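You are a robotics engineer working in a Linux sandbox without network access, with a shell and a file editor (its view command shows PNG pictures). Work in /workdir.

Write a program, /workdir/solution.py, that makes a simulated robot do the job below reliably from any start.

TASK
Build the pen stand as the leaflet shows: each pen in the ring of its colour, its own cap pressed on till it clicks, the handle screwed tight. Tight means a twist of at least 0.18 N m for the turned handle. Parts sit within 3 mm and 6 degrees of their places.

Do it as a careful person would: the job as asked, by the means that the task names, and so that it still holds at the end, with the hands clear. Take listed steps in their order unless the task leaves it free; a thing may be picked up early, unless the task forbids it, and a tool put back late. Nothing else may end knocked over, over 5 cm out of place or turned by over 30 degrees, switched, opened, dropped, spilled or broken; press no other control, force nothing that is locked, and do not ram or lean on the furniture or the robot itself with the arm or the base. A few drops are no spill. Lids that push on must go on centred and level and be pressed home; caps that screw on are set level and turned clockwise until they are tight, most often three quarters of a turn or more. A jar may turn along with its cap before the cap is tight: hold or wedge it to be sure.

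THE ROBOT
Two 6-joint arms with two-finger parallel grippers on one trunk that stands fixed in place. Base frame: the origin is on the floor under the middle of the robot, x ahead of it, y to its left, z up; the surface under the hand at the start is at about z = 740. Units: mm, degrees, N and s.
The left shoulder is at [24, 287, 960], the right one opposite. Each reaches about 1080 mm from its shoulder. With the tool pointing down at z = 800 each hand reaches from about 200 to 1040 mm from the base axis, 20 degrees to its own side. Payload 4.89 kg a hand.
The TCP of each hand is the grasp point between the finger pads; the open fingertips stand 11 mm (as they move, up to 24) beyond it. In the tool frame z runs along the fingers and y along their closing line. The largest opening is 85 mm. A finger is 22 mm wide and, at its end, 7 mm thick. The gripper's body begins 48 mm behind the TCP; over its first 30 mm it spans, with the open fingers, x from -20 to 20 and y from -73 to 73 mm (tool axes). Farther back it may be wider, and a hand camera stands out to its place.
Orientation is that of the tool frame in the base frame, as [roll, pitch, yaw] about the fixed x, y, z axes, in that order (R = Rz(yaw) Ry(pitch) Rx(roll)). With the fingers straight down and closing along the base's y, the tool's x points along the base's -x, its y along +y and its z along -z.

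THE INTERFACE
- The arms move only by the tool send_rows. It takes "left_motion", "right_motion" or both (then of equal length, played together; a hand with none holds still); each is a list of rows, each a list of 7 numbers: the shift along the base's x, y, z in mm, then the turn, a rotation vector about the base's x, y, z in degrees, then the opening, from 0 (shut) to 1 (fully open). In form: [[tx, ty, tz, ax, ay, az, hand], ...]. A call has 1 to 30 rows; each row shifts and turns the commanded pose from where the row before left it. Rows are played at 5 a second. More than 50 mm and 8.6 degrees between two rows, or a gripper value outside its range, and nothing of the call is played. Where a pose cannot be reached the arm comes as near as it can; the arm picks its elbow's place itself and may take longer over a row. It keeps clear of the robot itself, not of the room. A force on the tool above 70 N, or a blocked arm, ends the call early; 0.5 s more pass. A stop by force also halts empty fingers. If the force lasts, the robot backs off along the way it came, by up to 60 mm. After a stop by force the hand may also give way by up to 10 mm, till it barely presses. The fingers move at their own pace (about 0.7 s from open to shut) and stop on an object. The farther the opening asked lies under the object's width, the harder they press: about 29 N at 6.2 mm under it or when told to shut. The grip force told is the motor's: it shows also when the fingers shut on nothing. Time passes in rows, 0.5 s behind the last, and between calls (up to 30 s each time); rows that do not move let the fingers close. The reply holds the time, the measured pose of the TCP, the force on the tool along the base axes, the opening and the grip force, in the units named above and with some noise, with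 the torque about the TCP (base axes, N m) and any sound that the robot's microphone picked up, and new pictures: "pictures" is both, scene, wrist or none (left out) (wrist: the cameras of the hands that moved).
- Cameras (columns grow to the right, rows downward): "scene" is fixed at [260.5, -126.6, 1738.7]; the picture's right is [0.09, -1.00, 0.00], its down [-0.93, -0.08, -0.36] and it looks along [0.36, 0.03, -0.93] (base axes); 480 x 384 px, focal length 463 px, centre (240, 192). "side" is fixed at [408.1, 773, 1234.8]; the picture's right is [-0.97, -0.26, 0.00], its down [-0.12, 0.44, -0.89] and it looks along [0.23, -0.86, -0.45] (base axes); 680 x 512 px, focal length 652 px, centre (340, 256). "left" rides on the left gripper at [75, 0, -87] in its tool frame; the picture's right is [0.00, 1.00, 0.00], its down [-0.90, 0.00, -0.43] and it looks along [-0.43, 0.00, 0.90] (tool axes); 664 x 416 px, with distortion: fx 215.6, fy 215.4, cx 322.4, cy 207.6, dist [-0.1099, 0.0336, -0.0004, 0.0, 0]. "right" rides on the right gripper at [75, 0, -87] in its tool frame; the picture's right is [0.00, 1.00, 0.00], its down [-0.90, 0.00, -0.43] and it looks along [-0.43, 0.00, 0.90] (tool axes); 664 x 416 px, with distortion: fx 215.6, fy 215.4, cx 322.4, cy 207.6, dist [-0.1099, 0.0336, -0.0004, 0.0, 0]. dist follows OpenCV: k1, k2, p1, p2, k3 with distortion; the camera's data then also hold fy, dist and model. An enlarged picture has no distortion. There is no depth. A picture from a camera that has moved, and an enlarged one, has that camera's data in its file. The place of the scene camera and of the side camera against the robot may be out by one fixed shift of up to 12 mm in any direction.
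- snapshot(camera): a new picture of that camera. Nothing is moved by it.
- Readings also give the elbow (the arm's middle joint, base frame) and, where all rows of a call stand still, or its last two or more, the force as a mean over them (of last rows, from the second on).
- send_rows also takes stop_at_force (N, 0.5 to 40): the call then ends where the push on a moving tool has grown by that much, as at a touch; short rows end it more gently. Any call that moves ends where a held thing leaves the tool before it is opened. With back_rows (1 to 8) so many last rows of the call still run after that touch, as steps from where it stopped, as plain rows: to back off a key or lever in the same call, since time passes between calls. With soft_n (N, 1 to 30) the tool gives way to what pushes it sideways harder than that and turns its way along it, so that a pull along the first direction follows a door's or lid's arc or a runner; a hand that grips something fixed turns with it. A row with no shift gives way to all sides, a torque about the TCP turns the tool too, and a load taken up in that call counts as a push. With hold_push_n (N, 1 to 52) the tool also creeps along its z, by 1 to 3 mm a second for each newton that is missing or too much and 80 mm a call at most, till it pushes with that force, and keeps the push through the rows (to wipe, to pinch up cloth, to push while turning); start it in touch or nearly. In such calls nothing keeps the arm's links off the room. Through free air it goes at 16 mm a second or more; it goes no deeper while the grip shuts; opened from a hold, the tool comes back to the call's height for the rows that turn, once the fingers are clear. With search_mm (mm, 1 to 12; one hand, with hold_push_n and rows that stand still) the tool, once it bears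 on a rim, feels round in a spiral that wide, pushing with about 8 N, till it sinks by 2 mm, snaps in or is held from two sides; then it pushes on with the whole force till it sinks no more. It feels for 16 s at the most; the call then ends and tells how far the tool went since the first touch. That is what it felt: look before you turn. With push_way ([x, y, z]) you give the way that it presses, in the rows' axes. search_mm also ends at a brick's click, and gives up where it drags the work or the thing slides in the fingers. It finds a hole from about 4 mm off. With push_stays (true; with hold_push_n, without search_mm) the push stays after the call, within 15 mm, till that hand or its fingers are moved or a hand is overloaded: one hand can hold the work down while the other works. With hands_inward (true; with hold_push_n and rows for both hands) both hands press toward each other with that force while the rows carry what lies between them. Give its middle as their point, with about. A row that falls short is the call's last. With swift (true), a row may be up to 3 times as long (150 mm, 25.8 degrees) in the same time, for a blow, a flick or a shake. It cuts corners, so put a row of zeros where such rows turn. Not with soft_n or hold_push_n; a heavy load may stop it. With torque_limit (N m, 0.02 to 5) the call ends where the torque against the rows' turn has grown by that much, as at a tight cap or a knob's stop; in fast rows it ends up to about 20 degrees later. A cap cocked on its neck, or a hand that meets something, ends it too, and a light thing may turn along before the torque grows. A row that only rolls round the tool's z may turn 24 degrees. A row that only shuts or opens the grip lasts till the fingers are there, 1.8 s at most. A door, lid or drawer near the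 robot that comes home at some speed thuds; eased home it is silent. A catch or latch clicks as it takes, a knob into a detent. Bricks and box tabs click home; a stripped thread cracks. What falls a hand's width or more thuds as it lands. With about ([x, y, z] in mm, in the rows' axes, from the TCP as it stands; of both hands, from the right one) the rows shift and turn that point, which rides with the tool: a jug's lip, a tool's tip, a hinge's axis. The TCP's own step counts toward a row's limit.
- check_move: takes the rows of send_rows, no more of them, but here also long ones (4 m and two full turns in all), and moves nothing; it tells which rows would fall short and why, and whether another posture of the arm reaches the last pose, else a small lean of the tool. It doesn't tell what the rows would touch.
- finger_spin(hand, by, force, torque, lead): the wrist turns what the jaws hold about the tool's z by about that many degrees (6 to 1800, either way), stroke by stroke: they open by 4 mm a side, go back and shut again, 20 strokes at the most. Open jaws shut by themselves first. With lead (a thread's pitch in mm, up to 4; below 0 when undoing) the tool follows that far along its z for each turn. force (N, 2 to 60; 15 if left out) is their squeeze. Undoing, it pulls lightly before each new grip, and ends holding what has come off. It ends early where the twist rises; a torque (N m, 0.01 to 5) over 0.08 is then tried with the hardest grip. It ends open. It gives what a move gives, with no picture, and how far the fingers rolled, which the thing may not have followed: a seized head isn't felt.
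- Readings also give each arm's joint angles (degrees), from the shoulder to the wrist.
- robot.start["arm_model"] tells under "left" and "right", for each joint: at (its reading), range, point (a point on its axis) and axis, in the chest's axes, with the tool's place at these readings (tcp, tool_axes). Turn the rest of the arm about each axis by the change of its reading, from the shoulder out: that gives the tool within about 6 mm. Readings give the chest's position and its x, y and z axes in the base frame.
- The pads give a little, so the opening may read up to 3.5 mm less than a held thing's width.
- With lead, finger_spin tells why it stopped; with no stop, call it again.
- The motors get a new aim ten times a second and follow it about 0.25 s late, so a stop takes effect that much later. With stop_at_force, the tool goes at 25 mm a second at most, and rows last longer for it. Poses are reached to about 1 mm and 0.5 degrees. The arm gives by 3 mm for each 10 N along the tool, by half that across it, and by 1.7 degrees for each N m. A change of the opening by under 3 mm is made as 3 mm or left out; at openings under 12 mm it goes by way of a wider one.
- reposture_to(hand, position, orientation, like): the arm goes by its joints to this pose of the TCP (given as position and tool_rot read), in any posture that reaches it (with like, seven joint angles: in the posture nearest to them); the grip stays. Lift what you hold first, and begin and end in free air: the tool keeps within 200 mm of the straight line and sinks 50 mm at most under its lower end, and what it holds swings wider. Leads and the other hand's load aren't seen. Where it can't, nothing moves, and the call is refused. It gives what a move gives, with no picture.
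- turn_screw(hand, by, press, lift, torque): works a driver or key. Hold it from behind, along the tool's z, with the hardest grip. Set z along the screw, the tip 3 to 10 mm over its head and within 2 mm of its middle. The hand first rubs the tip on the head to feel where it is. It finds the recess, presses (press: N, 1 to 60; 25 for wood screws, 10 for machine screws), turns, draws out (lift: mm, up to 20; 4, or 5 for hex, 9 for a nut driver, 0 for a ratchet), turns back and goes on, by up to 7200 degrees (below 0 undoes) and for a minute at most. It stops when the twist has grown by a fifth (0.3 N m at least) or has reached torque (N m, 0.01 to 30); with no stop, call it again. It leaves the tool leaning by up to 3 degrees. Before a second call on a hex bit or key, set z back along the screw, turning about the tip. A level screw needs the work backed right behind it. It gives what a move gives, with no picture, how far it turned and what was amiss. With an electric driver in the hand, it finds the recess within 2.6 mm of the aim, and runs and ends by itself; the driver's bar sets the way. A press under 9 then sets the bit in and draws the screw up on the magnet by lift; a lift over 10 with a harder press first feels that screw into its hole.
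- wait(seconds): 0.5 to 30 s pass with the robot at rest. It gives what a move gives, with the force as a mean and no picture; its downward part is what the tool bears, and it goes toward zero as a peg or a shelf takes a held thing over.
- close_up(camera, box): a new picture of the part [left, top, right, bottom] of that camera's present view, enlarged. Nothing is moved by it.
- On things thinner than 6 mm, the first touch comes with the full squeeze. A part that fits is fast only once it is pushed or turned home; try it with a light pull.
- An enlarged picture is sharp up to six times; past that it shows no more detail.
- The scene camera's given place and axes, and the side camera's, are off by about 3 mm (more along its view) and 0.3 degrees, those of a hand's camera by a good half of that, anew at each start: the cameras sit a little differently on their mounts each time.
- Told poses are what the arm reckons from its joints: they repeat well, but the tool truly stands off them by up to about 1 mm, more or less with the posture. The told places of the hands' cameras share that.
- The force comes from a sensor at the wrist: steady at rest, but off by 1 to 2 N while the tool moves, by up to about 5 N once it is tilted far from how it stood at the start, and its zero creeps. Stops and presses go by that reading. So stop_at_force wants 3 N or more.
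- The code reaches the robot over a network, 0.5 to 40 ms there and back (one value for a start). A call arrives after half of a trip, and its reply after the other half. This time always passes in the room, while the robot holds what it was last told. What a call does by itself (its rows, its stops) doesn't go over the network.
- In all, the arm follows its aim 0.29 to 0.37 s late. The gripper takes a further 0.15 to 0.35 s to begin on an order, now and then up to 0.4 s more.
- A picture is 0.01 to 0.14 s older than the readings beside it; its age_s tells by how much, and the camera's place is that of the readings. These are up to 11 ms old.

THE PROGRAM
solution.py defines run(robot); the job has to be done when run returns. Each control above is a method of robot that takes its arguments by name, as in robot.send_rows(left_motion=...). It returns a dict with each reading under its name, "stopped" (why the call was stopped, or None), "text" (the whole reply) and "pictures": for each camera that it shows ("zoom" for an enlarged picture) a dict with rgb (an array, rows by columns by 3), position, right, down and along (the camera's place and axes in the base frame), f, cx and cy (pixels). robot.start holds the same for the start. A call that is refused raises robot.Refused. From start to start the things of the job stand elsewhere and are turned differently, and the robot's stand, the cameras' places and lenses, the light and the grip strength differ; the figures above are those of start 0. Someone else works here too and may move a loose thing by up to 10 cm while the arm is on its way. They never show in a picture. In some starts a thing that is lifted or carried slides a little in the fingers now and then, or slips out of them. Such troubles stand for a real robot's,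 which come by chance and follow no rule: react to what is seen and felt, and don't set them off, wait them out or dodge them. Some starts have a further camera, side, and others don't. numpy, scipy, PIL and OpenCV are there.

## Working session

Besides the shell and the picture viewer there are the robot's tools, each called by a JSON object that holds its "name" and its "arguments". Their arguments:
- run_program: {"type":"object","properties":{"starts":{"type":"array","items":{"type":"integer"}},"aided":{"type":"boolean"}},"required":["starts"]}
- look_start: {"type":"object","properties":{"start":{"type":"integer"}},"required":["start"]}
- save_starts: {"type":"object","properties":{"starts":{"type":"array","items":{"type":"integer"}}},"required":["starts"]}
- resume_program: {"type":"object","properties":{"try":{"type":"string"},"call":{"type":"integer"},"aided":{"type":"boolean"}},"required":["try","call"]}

Start 0 reads:
t: 0.0
left_position: [595.6, 135.1, 1098.7]
left_tool_rot: [-180.0, 0.0, -180.0]
left_force: [0.0, 0.0, 0.0]
left_torque: [0.0, 0.0, 0.0]
left_grip_width: 85.3
left_finger_force: 0.1
left_joint angles: [15.3, 13.8, 0.0, 80.9, 94.7, 90.0, 15.3]
left_elbow: [156.2, 386.9, 1373.0]
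right_position: [688.8, -400.8, 1069.7]
right_tool_rot: [-180.0, 0.0, -180.0]
right_force: [0.0, 0.0, 0.0]
right_torque: [0.0, 0.0, 0.0]
right_grip_width: 85.3
right_finger_force: 0.2
right_joint angles: [-10.6, 17.3, 0.0, 80.6, 97.9, 90.0, -10.6]
right_elbow: [186.0, -435.9, 1366.0]
chest position: [0.0, -0.2, 960.2]
chest axes: [[1.0, 0.0, 0.0], [0.0, 1.0, 0.0], [0.0, 0.0, 1.0]]
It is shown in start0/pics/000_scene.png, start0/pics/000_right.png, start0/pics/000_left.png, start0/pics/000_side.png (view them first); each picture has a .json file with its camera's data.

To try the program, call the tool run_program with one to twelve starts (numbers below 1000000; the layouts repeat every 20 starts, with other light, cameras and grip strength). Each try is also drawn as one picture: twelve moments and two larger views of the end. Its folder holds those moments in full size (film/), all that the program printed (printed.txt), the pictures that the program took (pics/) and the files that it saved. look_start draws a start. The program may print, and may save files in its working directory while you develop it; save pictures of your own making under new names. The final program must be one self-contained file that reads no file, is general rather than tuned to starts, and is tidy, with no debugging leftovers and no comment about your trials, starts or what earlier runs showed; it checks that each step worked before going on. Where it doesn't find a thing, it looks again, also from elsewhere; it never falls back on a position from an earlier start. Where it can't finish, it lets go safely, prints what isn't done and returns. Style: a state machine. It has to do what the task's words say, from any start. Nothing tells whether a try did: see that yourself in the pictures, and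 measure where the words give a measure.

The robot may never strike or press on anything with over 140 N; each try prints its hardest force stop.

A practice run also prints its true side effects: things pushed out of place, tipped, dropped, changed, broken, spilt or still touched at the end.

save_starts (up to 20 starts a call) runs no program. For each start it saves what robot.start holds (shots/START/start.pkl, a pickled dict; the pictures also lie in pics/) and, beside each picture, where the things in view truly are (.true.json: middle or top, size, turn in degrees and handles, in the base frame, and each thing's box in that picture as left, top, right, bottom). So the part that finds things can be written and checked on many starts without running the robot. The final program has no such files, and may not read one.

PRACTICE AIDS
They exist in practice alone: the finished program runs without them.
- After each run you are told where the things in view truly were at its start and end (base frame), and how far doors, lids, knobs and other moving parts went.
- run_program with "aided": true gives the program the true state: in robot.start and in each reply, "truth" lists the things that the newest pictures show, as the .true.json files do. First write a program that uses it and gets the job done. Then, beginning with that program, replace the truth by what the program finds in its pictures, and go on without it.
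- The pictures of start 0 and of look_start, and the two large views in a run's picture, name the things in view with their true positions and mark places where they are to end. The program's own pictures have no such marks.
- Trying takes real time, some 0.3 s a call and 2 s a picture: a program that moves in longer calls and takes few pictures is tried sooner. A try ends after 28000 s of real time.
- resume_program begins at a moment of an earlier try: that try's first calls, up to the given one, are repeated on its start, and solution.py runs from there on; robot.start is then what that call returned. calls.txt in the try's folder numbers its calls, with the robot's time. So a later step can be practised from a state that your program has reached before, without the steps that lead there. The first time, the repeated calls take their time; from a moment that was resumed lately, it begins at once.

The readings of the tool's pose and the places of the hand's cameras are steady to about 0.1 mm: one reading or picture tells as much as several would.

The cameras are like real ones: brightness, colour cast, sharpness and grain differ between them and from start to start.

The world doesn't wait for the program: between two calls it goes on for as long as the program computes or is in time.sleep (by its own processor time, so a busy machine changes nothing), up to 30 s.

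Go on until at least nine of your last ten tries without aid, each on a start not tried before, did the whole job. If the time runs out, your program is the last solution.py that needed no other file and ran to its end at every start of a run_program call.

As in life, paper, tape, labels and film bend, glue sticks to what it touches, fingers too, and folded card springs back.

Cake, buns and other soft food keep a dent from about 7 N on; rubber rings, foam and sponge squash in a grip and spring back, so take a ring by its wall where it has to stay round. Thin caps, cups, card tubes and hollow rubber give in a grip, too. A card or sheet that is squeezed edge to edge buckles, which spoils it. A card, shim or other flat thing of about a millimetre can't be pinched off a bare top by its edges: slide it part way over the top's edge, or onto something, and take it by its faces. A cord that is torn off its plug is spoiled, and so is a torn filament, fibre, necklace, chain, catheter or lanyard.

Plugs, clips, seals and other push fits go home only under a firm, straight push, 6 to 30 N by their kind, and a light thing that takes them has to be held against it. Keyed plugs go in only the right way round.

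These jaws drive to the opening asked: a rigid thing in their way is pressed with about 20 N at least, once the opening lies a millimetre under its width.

```bash
cd /workdir; ls -laR . | head -50; cat start0/pics/*.json; nproc; free -g; python3 -c "import cv2, scipy, numpy; print(cv2.__version__, scipy.__version__, numpy.__version__)"; pip list 2>/dev/null
```

```text
.:
total 16
drwxr-xr-x  4 agent agent 4096 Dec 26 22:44 .
drwxr-xr-x 22 root  root  4096 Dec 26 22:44 ..
drwxr-xr-x  2 agent agent 4096 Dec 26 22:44 pics
drwxr-xr-x  3 agent agent 4096 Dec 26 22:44 start0

./pics:
total 8
drwxr-xr-x 2 agent agent 4096 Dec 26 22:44 .
drwxr-xr-x 4 agent agent 4096 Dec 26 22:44 ..

./start0:
total 12
drwxr-xr-x 3 agent agent 4096 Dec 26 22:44 .
drwxr-xr-x 4 agent agent 4096 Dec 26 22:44 ..
drwxr-xr-x 2 agent agent 4096 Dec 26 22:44 pics

./start0/pics:
total 1676
drwxr-xr-x 2 agent agent   4096 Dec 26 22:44 .
drwxr-xr-x 3 agent agent   4096 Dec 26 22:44 ..
-rw-r--r-- 1 agent agent    268 Jan  1  1970 000_left.json
-rw-r--r-- 1 agent agent 414465 Jan  1  1970 000_left.png
-rw-r--r-- 1 agent agent    267 Jan  1  1970 000_right.json
-rw-r--r-- 1 agent agent 383532 Jan  1  1970 000_right.png
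-rw-r--r-- 1 agent agent    197 Jan  1  1970 000_scene.json
-rw-r--r-- 1 agent agent 300406 Jan  1  1970 000_scene.png
-rw-r--r-- 1 agent agent    196 Jan  1  1970 000_side.json
-rw-r--r-- 1 agent agent 583639 Jan  1  1970 000_side.png
{"position": [520.6, 135.5, 1186.7], "right": [0.0004, 1.0, 0.001], "down": [0.9029, -0.0009, 0.4298], "along": [0.4298, 0.0006, -0.9029], "f": 215.6, "cx": 322.4, "cy": 207.6, "fy": 215.4, "dist": [-0.1099, 0.0336, -0.0004, 0.0, 0], "model": "radial", "age_s": 0.051}{"position": [614.1, -401.1, 1157.7], "right": [0.0006, 1.0, 0.0009], "down": [0.9033, -0.001, 0.429], "along": [0.429, 0.0006, -0.9033], "f": 215.6, "cx": 322.4, "cy": 207.6, "fy": 215.4, "dist": [-0.1099, 0.0336, -0.0004, 0.0, 0], "model": "radial", "age_s": 0.045}{"position": [260.5, -126.6, 1738.7], "right": [0.0861, -0.9963, 0.0], "down": [-0.9282, -0.0802, -0.3633], "along": [0.3619, 0.0313, -0.9317], "f": 463.3, "cx": 240.0, "cy": 192.0, "age_s": 0.041}{"position": [408.1, 773.0, 1234.8], "right": [-0.9667, -0.256, 0.0], "down": [-0.1157, 0.4368, -0.8921], "along": [0.2284, -0.8624, -0.4518], "f": 652.3, "cx": 340.0, "cy": 256.0, "age_s": 0.042}2
               total        used        free      shared  buff/cache   available
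Mem:               3           0           3           0           0           3
Swap:              0           0           0
4.12.0 1.16.1 2.3.5
```

View /workdir/start0/pics/000_scene.png

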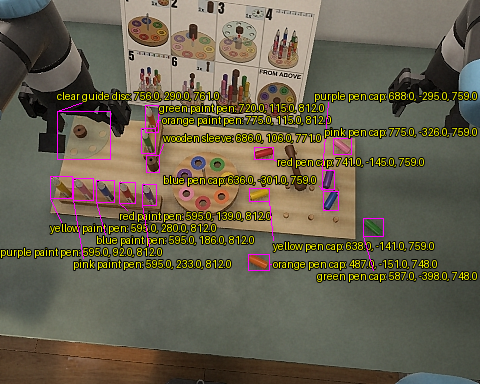

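View /workdir/start0/pics/000_right.png

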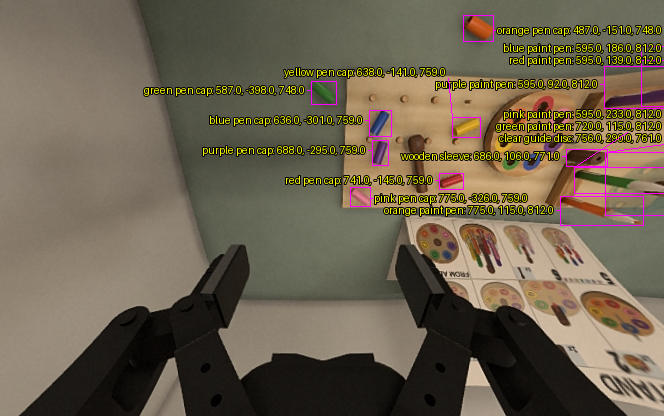

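View /workdir/start0/pics/000_left.png

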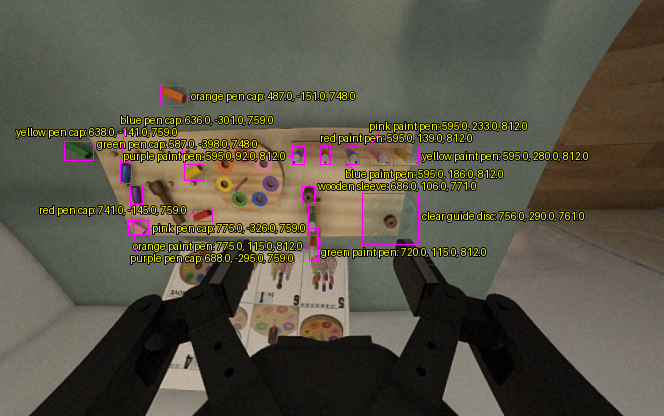

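View /workdir/start0/pics/000_side.png

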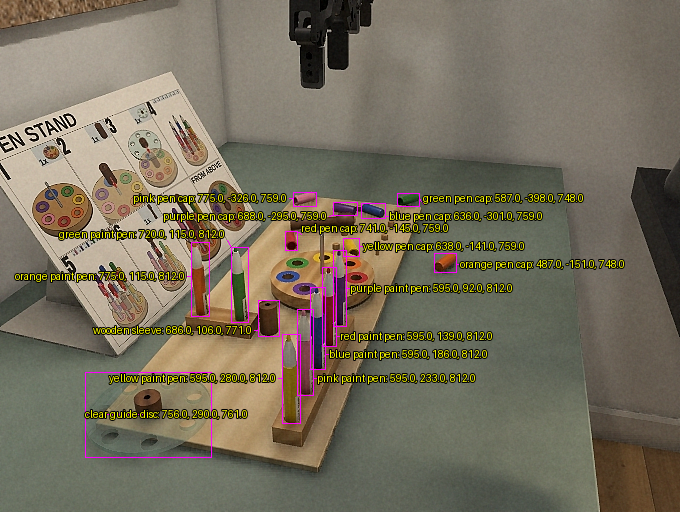

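{"name": "save_starts", "arguments": {"starts": [0,1,2,3,4,5,6,7,8,9,10,11,12,13,14,15,16,17,18,19]}}

```text
shots/0: start.pkl, pics/000_scene.true.json, pics/000_right.true.json, pics/000_left.true.json, pics/000_side.true.json
shots/1: start.pkl, pics/000_scene.true.json, pics/000_right.true.json, pics/000_left.true.json, pics/000_side.true.json
shots/2: start.pkl, pics/000_scene.true.json, pics/000_right.true.json, pics/000_left.true.json, pics/000_side.true.json
shots/3: start.pkl, pics/000_scene.true.json, pics/000_right.true.json, pics/000_left.true.json, pics/000_side.true.json
shots/4: start.pkl, pics/000_scene.true.json, pics/000_right.true.json, pics/000_left.true.json, pics/000_side.true.json
shots/5: start.pkl, pics/000_scene.true.json, pics/000_right.true.json, pics/000_left.true.json, pics/000_side.true.json
shots/6: start.pkl, pics/000_scene.true.json, pics/000_right.true.json, pics/000_left.true.json, pics/000_side.true.json
shots/7: start.pkl, pics/000_scene.true.json, pics/000_right.true.json, pics/000_left.true.json, pics/000_side.true.json
shots/8: start.pkl, pics/000_scene.true.json, pics/000_right.true.json, pics/000_left.true.json, pics/000_side.true.json
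shots/9: start.pkl, pics/000_scene.true.json, pics/000_right.true.json, pics/000_left.true.json, pics/000_side.true.json
shots/10: start.pkl, pics/000_scene.true.json, pics/000_right.true.json, pics/000_left.true.json, pics/000_side.true.json
shots/11: start.pkl, pics/000_scene.true.json, pics/000_right.true.json, pics/000_left.true.json, pics/000_side.true.json
shots/12: start.pkl, pics/000_scene.true.json, pics/000_right.true.json, pics/000_left.true.json, pics/000_side.true.json
shots/13: start.pkl, pics/000_scene.true.json, pics/000_right.true.json, pics/000_left.true.json, pics/000_side.true.json
shots/14: start.pkl, pics/000_scene.true.json, pics/000_right.true.json, pics/000_left.true.json, pics/000_side.true.json
shots/15: start.pkl, pics/000_scene.true.json, pics/000_right.true.json, pics/000_left.true.json, pics/000_side.true.json
shots/16: start.pkl, pics/000_scene.true.json, pics/000_right.true.json, pics/000_left.true.json, pics/000_side.true.json
shots/17: start.pkl, pics/000_scene.true.json, pics/000_right.true.json, pics/000_left.true.json, pics/000_side.true.json
shots/18: start.pkl, pics/000_scene.true.json, pics/000_right.true.json, pics/000_left.true.json, pics/000_side.true.json
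shots/19: start.pkl, pics/000_scene.true.json, pics/000_right.true.json, pics/000_left.true.json, pics/000_side.true.json
```

```bash
cd /workdir; ls -R shots/0 shots/1; for f in shots/0/pics/*.true.json; do echo $f; cat $f; echo; done | cut -c1-6000; python3 -c "
import pickle
d=pickle.load(open('shots/0/start.pkl','rb'))
for k,v in d.items():
    if k=='pictures':
        for c,p in v.items(): print(c,{a:(b if a!='rgb' else b.shape) for a,b in p.items()})
    else: print(k,repr(v))
"
```

```text
shots/0:
pics
start.pkl

shots/0/pics:
000_left.json
000_left.png
000_left.true.json
000_right.json
000_right.png
000_right.true.json
000_scene.json
000_scene.png
000_scene.true.json
000_side.json
000_side.png
000_side.true.json

shots/1:
pics
start.pkl

shots/1/pics:
000_left.json
000_left.png
000_left.true.json
000_right.json
000_right.png
000_right.true.json
000_scene.json
000_scene.png
000_scene.true.json
000_side.json
000_side.png
000_side.true.json
shots/0/pics/000_left.true.json
{"time_s": 0.0, "things": [{"name": "wooden sleeve", "centre": [686.0, 106.0, 771.0], "size": [24.0, 23.0, 40.0], "yaw": 100.0, "tilt": 0, "foot_top_z": [751.0, 791.0], "box": [302, 186, 314, 203]}, {"name": "clear guide disc", "centre": [756.0, 290.0, 761.0], "size": [132.0, 132.0, 21.0], "yaw": 4.0, "tilt": 0, "foot_top_z": [751.0, 772.0], "box": [362, 193, 418, 244]}, {"name": "red paint pen", "centre": [595.0, 139.0, 812.0], "size": [16.0, 16.0, 122.0], "yaw": -90.0, "tilt": 0, "foot_top_z": [751.0, 873.0], "box": [320, 146, 330, 164]}, {"name": "orange paint pen", "centre": [775.0, 115.0, 812.0], "size": [16.0, 16.0, 122.0], "yaw": -90.0, "tilt": 0, "foot_top_z": [751.0, 873.0], "box": [309, 228, 318, 260]}, {"name": "yellow paint pen", "centre": [595.0, 280.0, 812.0], "size": [16.0, 16.0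, 122.0], "yaw": -90.0, "tilt": 0, "foot_top_z": [751.0, 873.0], "box": [393, 147, 418, 165]}, {"name": "green paint pen", "centre": [720.0, 115.0, 812.0], "size": [16.0, 16.0, 122.0], "yaw": -90.0, "tilt": 0, "foot_top_z": [751.0, 873.0], "box": [308, 205, 317, 235]}, {"name": "blue paint pen", "centre": [595.0, 186.0, 812.0], "size": [16.0, 16.0, 122.0], "yaw": -90.0, "tilt": 0, "foot_top_z": [751.0, 873.0], "box": [345, 146, 359, 164]}, {"name": "purple paint pen", "centre": [595.0, 92.0, 812.0], "size": [16.0, 16.0, 122.0], "yaw": -90.0, "tilt": 0, "foot_top_z": [751.0, 873.0], "box": [292, 146, 304, 164]}, {"name": "pink paint pen", "centre": [595.0, 233.0, 812.0], "size": [16.0, 16.0, 122.0], "yaw": -90.0, "tilt": 0, "foot_top_z": [751.0, 873.0], "box": [369, 147, 389, 165]}, {"name": "red pen cap", "centre": [741.0, -145.0, 759.0], "size": [18.0, 17.0, 41.0], "yaw": 22.0, "tilt": 90, "foot_top_z": [751.0, 768.0], "box": [193, 209, 212, 221]}, {"name": "orange pen cap", "centre": [487.0, -151.0, 748.0], "size": [18.0, 17.0, 41.0], "yaw": 157.0, "tilt": 90, "foot_top_z": [736.0, 761.0], "box": [160, 85, 187, 105]}, {"name": "yellow pen cap", "centre": [638.0, -141.0, 759.0], "size": [18.0, 17.0, 41.0], "yaw": 27.0, "tilt": 90, "foot_top_z": [751.0, 768.0], "box": [184, 164, 203, 180]}, {"name": "green pen cap", "centre": [587.0, -398.0, 748.0], "size": [18.0, 17.0, 41.0], "yaw": -38.0, "tilt": 90, "foot_top_z": [740.0, 757.0], "box": [64, 141, 93, 160]}, {"name": "blue pen cap", "centre": [636.0, -301.0, 759.0], "size": [18.0, 17.0, 41.0], "yaw": -117.0, "tilt": 90, "foot_top_z": [751.0, 768.0], "box": [120, 162, 131, 183]}, {"name": "purple pen cap", "centre": [688.0, -295.0, 759.0], "size": [18.0, 17.0, 41.0], "yaw": -103.0, "tilt": 90, "foot_top_z": [751.0, 768.0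], "box": [130, 185, 142, 204]}, {"name": "pink pen cap", "centre": [775.0, -326.0, 759.0], "size": [18.0, 17.0, 41.0], "yaw": -38.0, "tilt": 90, "foot_top_z": [751.0, 768.0], "box": [128, 220, 148, 234]}]}
shots/0/pics/000_right.true.json
{"time_s": 0.0, "things": [{"name": "wooden sleeve", "centre": [686.0, 106.0, 771.0], "size": [24.0, 23.0, 40.0], "yaw": 100.0, "tilt": 0, "foot_top_z": [751.0, 791.0], "box": [566, 149, 607, 166]}, {"name": "clear guide disc", "centre": [756.0, 290.0, 761.0], "size": [132.0, 132.0, 21.0], "yaw": 4.0, "tilt": 0, "foot_top_z": [751.0, 772.0], "box": [605, 152, 724, 215]}, {"name": "red paint pen", "centre": [595.0, 139.0, 812.0], "size": [16.0, 16.0, 122.0], "yaw": -90.0, "tilt": 0, "foot_top_z": [751.0, 873.0], "box": [641, 46, 938, 106]}, {"name": "orange paint pen", "centre": [775.0, 115.0, 812.0], "size": [16.0, 16.0, 122.0], "yaw": -90.0, "tilt": 0, "foot_top_z": [751.0, 873.0], "box": [560, 196, 643, 225]}, {"name": "yellow paint pen", "centre": [595.0, 280.0, 812.0], "size": [16.0, 16.0, 122.0], "yaw": -90.0, "tilt": 0, "foot_top_z": [751.0, 873.0]}, {"name": "green paint pen", "centre": [720.0, 115.0, 812.0], "size": [16.0, 16.0, 122.0], "yaw": -90.0, "tilt": 0, "foot_top_z": [751.0, 873.0], "box": [574, 167, 681, 193]}, {"name": "blue paint pen", "centre": [595.0, 186.0, 812.0], "size": [16.0, 16.0, 122.0], "yaw": -90.0, "tilt": 0, "foot_top_z": [751.0, 873.0], "box": [681, 42, 959, 102]}, {"name": "purple paint pen", "centre": [595.0, 92.0, 812.0], "size": [16.0, 16.0, 122.0], "yaw": -90.0, "tilt": 0, "foot_top_z": [751.0, 873.0], "box": [604, 66, 814, 108]}, {"name": "pink paint pen", "centre": [595.0, 233.0, 812.0], "size": [16.0, 16.0, 122.0], "yaw": -90.0, "tilt": 0, "foot_top_z": [751.0, 873.0], "box": [733, 59, 952, 96]},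 {"name": "red pen cap", "centre": [741.0, -145.0, 759.0], "size": [18.0, 17.0, 41.0], "yaw": 22.0, "tilt": 90, "foot_top_z": [751.0, 768.0], "box": [439, 173, 463, 189]}, {"name": "orange pen cap", "centre": [487.0, -151.0, 748.0], "size": [18.0, 17.0, 41.0], "yaw": 157.0, "tilt": 90, "foot_top_z": [736.0, 761.0], "box": [463, 15, 493, 41]}, {"name": "yellow pen cap", "centre": [638.0, -141.0, 759.0], "size": [18.0, 17.0, 41.0], "yaw": 27.0, "tilt": 90, "foot_top_z": [751.0, 768.0], "box": [452, 117, 480, 137]}, {"name": "green pen cap", "centre": [587.0, -398.0, 748.0], "size": [18.0, 17.0, 41.0], "yaw": -38.0, "tilt": 90, "foot_top_z": [740.0, 757.0], "box": [311, 81, 336, 104]}, {"name": "blue pen cap", "centre": [636.0, -301.0, 759.0], "size": [18.0, 17.0, 41.0], "yaw": -117.0, "tilt": 90, "foot_top_z": [751.0, 768.0], "box": [369, 110, 391, 136]}, {"name": "purple pen cap", "centre": [688.0, -295.0, 759.0], "size": [18.0, 17.0, 41.0], "yaw": -103.0, "tilt": 90, "foot_top_z": [751.0, 768.0], "box": [372, 140, 388, 165]}, {"name": "pink pen cap", "centre": [775.0, -326.0, 759.0], "size": [18.0, 17.0, 41.0], "yaw": -38.0, "tilt": 90, "foot_top_z": [751.0, 768.0], "box": [350, 187, 370, 206]}]}
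shots/0/pics/000_scene.true.json
{"time_s": 0.0, "things": [{"name": "wooden sleeve", "centre": [686.0, 106.0, 771.0], "size": [24.0, 23.0, 40.0], "yaw": 100.0, "tilt": 0, "foot_top_z": [751.0, 791.0], "box": [146, 155, 159, 172]}, {"name": "clear guide disc", "centre": [756.0, 290.0, 761.0], "size": [132.0, 132.0, 21.0], "yaw": 4.0, "tilt": 0, "foot_top_z": [751.0, 772.0], "box": [57, 111, 110, 159]}, {"name": "red paint pen", "centre": [595.0, 139.0, 812.0], "size": [16.0, 16.0, 122.0], "yaw": -90.0, "tilt": 0, "foot_top_z": [751.0, 873.0], "box": [119, 182, 135, 203]}, {"name": "orange paint pen", "centre": [775.0, 115.0, 812.0], "size": [16.0, 16.0, 122.0], "yaw": -90.0, "tilt": 0, "foot_top_z": [751.0, 873.0], "box": [145, 105, 158, 132]}, {"name": "yellow paint pen", "centre": [595.0, 280.0, 812.0], "size": [16.0, 16.0, 122.0], "yaw": -90.0, "tilt": 0, "foot_top_z": [751.0, 873.0], "box": [50, 176, 72, 198]}, {"name": "green paint pen", "centre": [720.0, 115.0, 812.0], "size": [16.0, 16.0, 122.0], "yaw": -90.0, "tilt": 0, "foot_top_z": [751.0, 873.0], "box": [141, 128, 155, 153]}, {"name": "blue paint pen", "centre": [595.0, 186.0, 812.0], "size": [16.0, 16.0, 122.0], "yaw": -90.0, "tilt": 0, "foot_top_z": [751.0, 873.0], "box": [96, 180, 114, 202]}, {"name": "purple paint pen", "centre": [595.0, 92.0, 812.0], "size": [16.0, 16.0, 122.0], "yaw": -90.0, "tilt": 0, "foot_top_z": [751.0, 873.0], "box": [142, 184, 156, 205]}, {"name": "pink paint pen", "centre": [595.0, 233.0, 812.0], "size": [16.0, 16.0, 122.0], "yaw": -90.0, "tilt": 0, "foot_top_z": [751.0, 873.0], "box": [73, 178, 93, 200]}, {"name": "red pen cap", "centre": [741.0, -145.0, 759.0], "size": [18.0, 17.0, 41.0], "yaw": 22.0, "tilt": 90, "foot_top_z": [751.0, 768.0], "box": [254, 147, 273, 159]}, {"name":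 "orange pen cap", "centre": [487.0, -151.0, 748.0], "size": [18.0, 17.0, 41.0], "yaw": 157.0, "tilt": 90, "foot_top_z": [736.0, 761.0], "box": [248, 254, 269, 270]}, {"name": "yellow pen cap", "centre": [638.0, -141.0, 759.0], "size": [18.0, 17.0, 41.0], "yaw": 27.0, "tilt": 90, "foot_top_z": [751.0, 768.0], "box": [249, 188, 269, 201]}, {"name": "green pen cap", "centre": [587.0, -398.0, 748.0], "size": [18.0, 17.0, 41.0], "yaw": -38.0, "tilt": 90, "foot_top_z": [740.0, 757.0], "box": [363, 218, 383, 236]}, {"name": "blue pen cap", "centre": [636.0, -301.0, 759.0], "size": [18.0, 17.0, 41.0], "yaw": -117.0, "tilt": 90, "foot_top_z": [751.0, 768.0], "box": [323, 191, 338, 210]}, {"name": "purple pen cap", "centre": [688.0, -295.0, 759.0], "size": [18.0, 17.0, 41.0], "yaw": -103.0, "tilt": 90, "foot_top_z": [751.0, 768.0], "box": [322, 170, 334, 189]}, {"name": "pink pen cap", "centre": [775.0, -326.0, 759.0], "size": [18.0, 17.0, 41.0], "yaw": -38.0, "tilt": 90, "foot_top_z": [751.0, 768.0], "box": [333, 138, 351, 154]}]}
shots/0/pics/000_side.true.json
{"time_s": 0.0, "things": [{"name": "wooden sleeve", "centre": [686.0, 106.0, 771.0], "size": [24.0, 23.0, 40.0], "yaw": 100.0, "tilt": 0, "foot_top_z": [751.0, 791.0], "box": [258, 300, 279, 336]}, {"name": "clear guide disc", "centre": [756.0, 290.0, 761.0], "size": [132.0, 132.0, 21.0], "yaw": 4.0, "tilt": 0, "foot_top_z": [751.0, 772.0], "box": [85, 372, 211, 457]}, {"name": "red paint pen", "centre": [595.0, 139.0, 812.0], "size": [16.0, 16.0, 122.0], "yaw": -90.0, "tilt": 0, "foot_top_z": [751.0, 873.0], "box": [322, 267, 336, 346]}, {"name": "orange paint pen", "centre": [775.0, 115.0, 812.0], "size": [16.0, 16.0, 122.0], "yaw": -90.0, "tilt": 0, "foot_top_z": [751.0, 873.0], "box": [191, 242, 209, 316]}, {"name":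 "yellow paint pen", "centre": [595.0, 280.0, 812.0], "size": [16.0, 16.0, 122.0], "yaw": -90.0, "tilt": 0, "foot_top_z": [751.0, 873.0], "box": [282, 334, 300, 423]}, {"name": "green paint pen", "centre": [720.0, 115.0, 812.0], "size": [16.0, 16.0, 122.0], "yaw": -90.0, "tilt": 0, "foot_top_z": [751.0, 873.0], "box": [231, 247, 248, 322]}, {"name": "blue paint pen", "centre": [595.0, 186.0, 812.0], "size": [16.0, 16.0, 122.0], "yaw": -90.0, "tilt": 0, "foot_top_z": [751.0, 873.0], "box": [310, 287, 325, 369]}, {"name": "purple paint pen", "centre": [595.0, 92.0, 812.0], "size": [16.0, 16.0, 122.0], "yaw": -90.0, "tilt": 0, "foot_top_z": [751.0, 873.0], "box": [333, 250, 346, 326]}, {"name": "pink paint pen", "centre": [595.0, 233.0, 812.0], "size": [16.0, 16.0, 122.0], "yaw": -90.0, "tilt": 0, "foot_top_z": [751.0, 873.0], "box": [297, 309, 313, 395]}, {"name": "red pen cap", "centre": [741.0, -145.0, 759.0], "size": [18.0, 17.0, 41.0], "yaw": 22.0, "tilt": 90, "foot_top_z": [751.0, 768.0], "box": [285, 231, 297, 250]}, {"name": "orange pen cap", "centre": [487.0, -151.0, 748.0], "size": [18.0, 17.0, 41.0], "yaw": 157.0, "tilt": 90, "foot_top_z": [736.0, 761.0], "box": [434, 253, 456, 272]}, {"name": "yellow pen cap", "centre": [638.0, -141.0, 759.0], "size": [18.0, 17.0, 41.0], "yaw": 27.0, "tilt": 90, "foot_top_z": [751.0, 768.0], "box": [343, 238, 359, 256]}, {"name": "green pen cap", "centre": [587.0, -398.0, 748.0], "size": [18.0, 17.0, 41.0], "yaw": -38.0, "tilt": 90, "foot_top_z": [740.0, 757.0], "box": [397, 193, 419, 206]}, {"name": "blue pen cap", "centre": [636.0, -301.0, 759.0], "size": [18.0, 17.0, 41.0], "yaw": -117.0, "tilt": 90, "foot_top_z": [751.0, 768.0], "box": [361, 203, 385, 218]}, {"name": "purple pen cap", "centre": [688.0, -295.0, 759.0], "size":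 [18.0, 17.0, 41.0], "yaw": -103.0, "tilt": 90, "foot_top_z": [751.0, 768.0], "box": [333, 202, 357, 215]}, {"name": "pink pen cap", "centre": [775.0, -326.0, 759.0], "size": [18.0, 17.0, 41.0], "yaw": -38.0, "tilt": 90, "foot_top_z": [751.0, 768.0], "box": [293, 192, 316, 206]}]}
stopped None
text 't: 0.0\nleft_position: [595.6, 135.1, 1098.7]\nleft_tool_rot: [-180.0, 0.0, -180.0]\nleft_force: [0.0, 0.0, 0.0]\nleft_torque: [0.0, 0.0, 0.0]\nleft_grip_width: 85.3\nleft_finger_force: 0.1\nleft_joint angles: [15.3, 13.8, 0.0, 80.9, 94.7, 90.0, 15.3]\nleft_elbow: [156.2, 386.9, 1373.0]\nright_position: [688.8, -400.8, 1069.7]\nright_tool_rot: [-180.0, 0.0, -180.0]\nright_force: [0.0, 0.0, 0.0]\nright_torque: [0.0, 0.0, 0.0]\nright_grip_width: 85.3\nright_finger_force: 0.2\nright_joint angles: [-10.6, 17.3, 0.0, 80.6, 97.9, 90.0, -10.6]\nright_elbow: [186.0, -435.9, 1366.0]\nchest position: [0.0, -0.2, 960.2]\nchest axes: [[1.0, 0.0, 0.0], [0.0, 1.0, 0.0], [0.0, 0.0, 1.0]]'
t 0.0
left_position [595.6, 135.1, 1098.7]
left_tool_rot [-180.0, 0.0, -180.0]
left_force [0.0, 0.0, 0.0]
left_torque [0.0, 0.0, 0.0]
left_grip_width 85.3
left_finger_force 0.1
left_joint angles [15.3, 13.8, 0.0, 80.9, 94.7, 90.0, 15.3]
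left_elbow [156.2, 386.9, 1373.0]
right_position [688.8, -400.8, 1069.7]
right_tool_rot [-180.0, 0.0, -180.0]
right_force [0.0, 0.0, 0.0]
right_torque [0.0, 0.0, 0.0]
right_grip_width 85.3
right_finger_force 0.2
right_joint angles [-10.6, 17.3, 0.0, 80.6, 97.9, 90.0, -10.6]
right_elbow [186.0, -435.9, 1366.0]
chest position [0.0, -0.2, 960.2]
chest axes [[1.0, 0.0, 0.0], [0.0, 1.0, 0.0], [0.0, 0.0, 1.0]]
scene {'position': array([ 260.5, -126.6, 1738.7]), 'right': array([ 0.0861, -0.9963,  0.    ]), 'down': array([-0.9282, -0.0802, -0.3633]), 'along': array([ 0.3619,  0.0313, -0.9317]), 'f': 463.3, 'cx': 240.0, 'cy': 192.0, 'age_s': 0.041, 'rgb': (384, 480, 3)}
right {'position': array([ 614.1, -401.1, 1157.7]), 'right': array([6.e-04, 1.e+00, 9.e-04]), 'down': array([ 0.9033, -0.001 ,  0.429 ]), 'along': array([ 4.290e-01,  6.000e-04, -9.033e-01]), 'f': 215.6, 'cx': 322.4, 'cy': 207.6, 'fy': 215.4, 'dist': array([-0.1099,  0.0336, -0.0004,  0.    ,  0.    ]), 'model': 'radial', 'age_s': 0.045, 'rgb': (416, 664, 3)}
left {'position': array([ 520.6,  135.5, 1186.7]), 'right': array([4.e-04, 1.e+00, 1.e-03]), 'down': array([ 9.029e-01, -9.000e-04,  4.298e-01]), 'along': array([ 4.298e-01,  6.000e-04, -9.029e-01]), 'f': 215.6, 'cx': 322.4, 'cy': 207.6, 'fy': 215.4, 'dist': array([-0.1099,  0.0336, -0.0004,  0.    ,  0.    ]), 'model': 'radial', 'age_s': 0.051, 'rgb': (416, 664, 3)}
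side {'position': array([ 408.1,  773. , 1234.8]), 'right': array([-0.9667, -0.256 ,  0.    ]), 'down': array([-0.1157,  0.4368, -0.8921]), 'along': array([ 0.2284, -0.8624, -0.4518]), 'f': 652.3, 'cx': 340.0, 'cy': 256.0, 'age_s': 0.042, 'rgb': (512, 680, 3)}
arm_model {'left': {'at': [15.26, 13.75, 0.0, 80.95, 94.71, 89.99, 15.26], 'range': [[-170.0, 170.0], [-95.0, 112.0], [0.0, 0.0], [2.0, 164.0], [-66.0, 273.0], [-170.0, 170.0], [-175.0, 175.0]], 'point': [[60.0, 420.0, 0.0], [23.7, 286.9, 0.0], [23.7, 286.9, 0.0], [155.6, 386.7, 412.8], [532.5, 283.8, 380.7], [499.1, 161.3, 380.7], [595.6, 135.0, 280.7]], 'axis': [[0.0, 0.0, -1.0], [0.2632, 0.9648, 0.0], [0.0, 0.0, 0.0], [0.2632, 0.9648, 0.0], [-0.2632, -0.9648, 0.0], [0.9648, -0.2632, 0.0002], [-0.0002, 0.0002, 1.0]], 'slides': [False, False, False, False, False, False, False], 'tcp': [595.6, 135.0, 138.7], 'tool_axes': [[-1.0, -0.0001, -0.0002], [-0.0001, 1.0, -0.0002], [0.0002, -0.0002, -1.0]]}, 'right': {'at': [-10.56, 17.31, 0.0, 80.63, 97.93, 90.0, -10.58], 'range': [[-170.0, 170.0], [-95.0, 112.0], [0.0, 0.0], [2.0, 164.0], [-66.0, 273.0], [-170.0, 170.0], [-175.0, 175.0]], 'point': [[60.0, -420.0, 0.0], [85.3, -284.3, 0.0], [85.3, -284.3, 0.0], [185.6, -436.3, 405.7], [567.3, -507.5, 351.5], [590.6, -382.6, 351.5], [688.8, -401.0, 251.5]], 'axis': [[0.0, 0.0, 1.0], [0.1833, 0.9831, 0.0], [0.0, 0.0, 0.0], [0.1833, 0.9831, 0.0], [-0.1833, -0.9831, 0.0], [-0.9831, 0.1833, 0.0003], [-0.0003, 0.0, -1.0]], 'slides': [False, False, False, False, False, False, False], 'tcp': [688.8, -401.0, 109.5], 'tool_axes': [[-1.0, -0.0003, 0.0003], [-0.0003, 1.0, 0.0], [-0.0003, 0.0, -1.0]]}}
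```

```bash
cd /workdir; mkdir -p v; python3 -c "
import pickle,numpy as np,cv2,json,glob
ims=[]
for s in range(20):
    d=pickle.load(open(f'shots/{s}/start.pkl','rb'))
    print(s,[k for k in ('scene','side','left','right') if k in d], d['left_position'],d['right_position'],d['left_tool_rot'],d['right_tool_rot'],d['chest position'],d['scene']['position'],d['scene']['rgb'].shape,d['scene']['f'],d['left']['rgb'].shape,d['left']['f'])
    im=cv2.resize(d['scene']['rgb'],(480,384))[:,:,::-1].copy()
    cv2.putText(im,str(s),(5,370),0,1,(255,255,255),2)
    ims.append(im)
for k in range(2):
    a=ims[k*10:k*10+10]+[ims[0]*0]*2
    cv2.imwrite(f'v/scenes{k}.png',np.vstack([np.hstack(a[i*4:i*4+4]) for i in range(3)]))
"
```

```text
Traceback (most recent call last):
  File "<string>", line 6, in <module>
    print(s,[k for k in ('scene','side','left','right') if k in d], d['left_position'],d['right_position'],d['left_tool_rot'],d['right_tool_rot'],d['chest position'],d['scene']['position'],d['scene']['rgb'].shape,d['scene']['f'],d['left']['rgb'].shape,d['left']['f'])
                                                                                                                                                                      ~^^^^^^^^^
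KeyError: 'scene'
```

View /workdir/v/scenes0.png

```text
The path /workdir/v/scenes0.png does not exist. Please provide a valid path.
```

View /workdir/v/scenes1.png

```text
The path /workdir/v/scenes1.png does not exist. Please provide a valid path.
```

```bash
cd /workdir; mkdir -p v; python3 -c "
import pickle,numpy as np,cv2,json,glob
ims=[]
for s in range(20):
    d=pickle.load(open(f'shots/{s}/start.pkl','rb'))
    p=d['pictures']
    print(s,list(p), d['left_position'],d['right_position'],d['left_tool_rot'],d['right_tool_rot'],d['chest position'],p['scene']['position'],p['scene']['rgb'].shape,p['scene']['f'],p['left']['rgb'].shape,p['left']['f'])
    im=cv2.resize(p['scene']['rgb'],(480,384))[:,:,::-1].copy()
    cv2.putText(im,str(s),(5,370),0,1,(255,255,255),2)
    ims.append(im)
for k in range(2):
    a=ims[k*10:k*10+10]+[ims[0]*0]*2
    cv2.imwrite(f'v/scenes{k}.png',np.vstack([np.hstack(a[i*4:i*4+4]) for i in range(3)]))
"
```

```text
0 ['scene', 'right', 'left', 'side'] [595.6, 135.1, 1098.7] [688.8, -400.8, 1069.7] [-180.0, 0.0, -180.0] [-180.0, 0.0, -180.0] [0.0, -0.2, 960.2] [ 260.5 -126.6 1738.7] (384, 480, 3) 463.3 (416, 664, 3) 215.6
1 ['scene', 'right', 'left', 'side'] [543.2, 137.9, 1099.7] [679.3, -393.5, 1051.2] [180.0, 0.1, -180.0] [180.0, 0.0, -179.9] [-0.0, -0.0, 960.1] [ 379.4  -93.8 1796.3] (384, 480, 3) 434.0 (416, 664, 3) 215.6
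2 ['scene', 'right', 'left', 'side'] [630.5, 270.3, 1101.1] [596.0, -248.6, 1043.5] [180.0, 0.0, -180.0] [-180.0, 0.0, 180.0] [0.1, -0.2, 960.0] [ 318.9  166.9 1700.9] (384, 480, 3) 440.2 (416, 664, 3) 215.6
3 ['scene', 'right', 'left', 'side'] [529.5, 185.3, 1015.8] [641.4, -332.9, 1104.9] [-179.8, -0.2, -179.7] [-179.9, 0.0, -180.0] [0.1, -0.2, 960.2] [ 436.2 -115.6 1810.3] (384, 480, 3) 363.5 (416, 664, 3) 215.6
4 ['scene', 'right', 'left', 'side'] [546.3, 280.4, 1096.3] [650.0, -322.6, 1058.8] [-180.0, 0.0, -179.9] [180.0, 0.1, -180.0] [0.1, -0.0, 959.9] [ 316.5 -211.8 1764.2] (384, 480, 3) 349.0 (416, 664, 3) 215.6
5 ['scene', 'right', 'left', 'side'] [616.0, 419.2, 1067.9] [546.9, -121.9, 1086.4] [180.0, 0.0, -180.0] [179.9, 0.0, -180.0] [0.2, -0.0, 959.9] [ 293.1  276.3 1734.8] (384, 480, 3) 456.8 (416, 664, 3) 215.6
6 ['scene', 'right', 'left', 'side'] [558.2, 50.6, 1094.2] [537.0, -354.6, 999.6] [-180.0, 0.0, 180.0] [179.9, 0.1, 179.9] [0.1, 0.1, 960.1] [ 356.4 -127.2 1842.7] (384, 480, 3) 467.4 (416, 664, 3) 215.6
7 ['scene', 'right', 'left', 'side'] [680.4, 427.6, 1037.3] [569.2, -201.7, 1082.1] [-180.0, 0.0, 179.9] [180.0, 0.1, -180.0] [-0.1, -0.1, 960.0] [ 326.5  169.7 1772.8] (384, 480, 3) 389.9 (416, 664, 3) 215.6
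8 ['scene', 'right', 'left', 'side'] [529.0, 184.9, 998.6] [615.1, -345.5, 1070.0] [-179.9, 0.0, 179.9] [-180.0, 0.0, -179.9] [-0.1, -0.0, 959.9] [ 333.2  -59.3 1838. ] (384, 480, 3) 447.4 (416, 664, 3) 215.6
9 ['scene', 'right', 'left', 'side'] [537.3, 160.1, 1091.0] [529.2, -312.6, 1061.1] [180.0, 0.0, 180.0] [180.0, -0.1, -180.0] [-0.0, -0.1, 960.0] [ 380.9 -111.2 1781.2] (384, 480, 3) 368.0 (416, 664, 3) 215.6
10 ['scene', 'right', 'left', 'side'] [653.9, 226.5, 1048.1] [652.4, -234.3, 1017.9] [-180.0, 0.0, 180.0] [180.0, 0.0, -180.0] [-0.0, 0.0, 959.9] [ 422.7    3.7 1800.2] (384, 480, 3) 476.2 (416, 664, 3) 215.6
11 ['scene', 'right', 'left', 'side'] [544.8, 258.2, 1015.6] [643.3, -357.1, 1028.4] [180.0, 0.0, -179.9] [-179.8, 0.0, 180.0] [-0.0, 0.1, 959.9] [ 294.1  -73.2 1774.5] (384, 480, 3) 468.8 (416, 664, 3) 215.6
12 ['scene', 'right', 'left', 'side'] [606.5, 267.0, 1000.6] [695.4, -288.1, 1036.4] [180.0, 0.0, -179.9] [-180.0, 0.0, -180.0] [-0.2, -0.1, 960.1] [ 101.4   72.3 1741.8] (384, 480, 3) 498.9 (416, 664, 3) 215.6
13 ['scene', 'right', 'left', 'side'] [551.9, 291.1, 1000.1] [528.9, -185.2, 1067.1] [180.0, -0.1, -179.9] [-180.0, 0.0, -180.0] [0.0, -0.1, 960.2] [  95.5  178.2 2102.6] (384, 480, 3) 527.5 (416, 664, 3) 215.6
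14 ['scene', 'right', 'left', 'side'] [562.6, 266.9, 1079.6] [540.7, -148.0, 1028.7] [-180.0, 0.0, 180.0] [-179.9, 0.0, -180.0] [-0.0, 0.2, 960.2] [ 434.5 -165.7 1761.8] (384, 480, 3) 335.8 (416, 664, 3) 215.6
15 ['scene', 'right', 'left', 'side'] [536.7, 343.7, 1061.9] [597.2, -93.8, 1082.3] [180.0, 0.1, 180.0] [-180.0, 0.0, 180.0] [-0.0, -0.1, 960.0] [ 782.7   88.9 1823.3] (384, 480, 3) 444.0 (416, 664, 3) 215.6
16 ['scene', 'right', 'left', 'side'] [605.5, 289.1, 1084.0] [509.8, -233.5, 1073.4] [-179.9, 0.1, -179.9] [180.0, 0.0, 180.0] [-0.1, 0.2, 960.1] [ 260.7  291.8 1734.2] (384, 480, 3) 449.0 (416, 664, 3) 215.6
17 ['scene', 'right', 'left', 'side'] [535.7, 164.1, 1049.8] [629.6, -319.5, 1017.3] [-180.0, 0.0, 180.0] [180.0, 0.0, -180.0] [0.0, 0.1, 959.9] [ 395.6  -72.8 1797.6] (384, 480, 3) 435.0 (416, 664, 3) 215.6
18 ['scene', 'right', 'left', 'side'] [649.6, 281.9, 1021.9] [528.7, -186.0, 1043.5] [180.0, 0.0, 180.0] [180.0, 0.0, 180.0] [-0.0, 0.2, 960.1] [ 436.6  122.7 1837.9] (384, 480, 3) 422.5 (416, 664, 3) 215.6
19 ['scene', 'right', 'left', 'side'] [517.7, 215.3, 1064.8] [645.6, -346.5, 1041.2] [179.9, 0.0, -179.9] [-180.0, 0.0, -179.9] [0.2, 0.0, 959.9] [ 238.2   64.5 1776.1] (384, 480, 3) 511.7 (416, 664, 3) 215.6
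```

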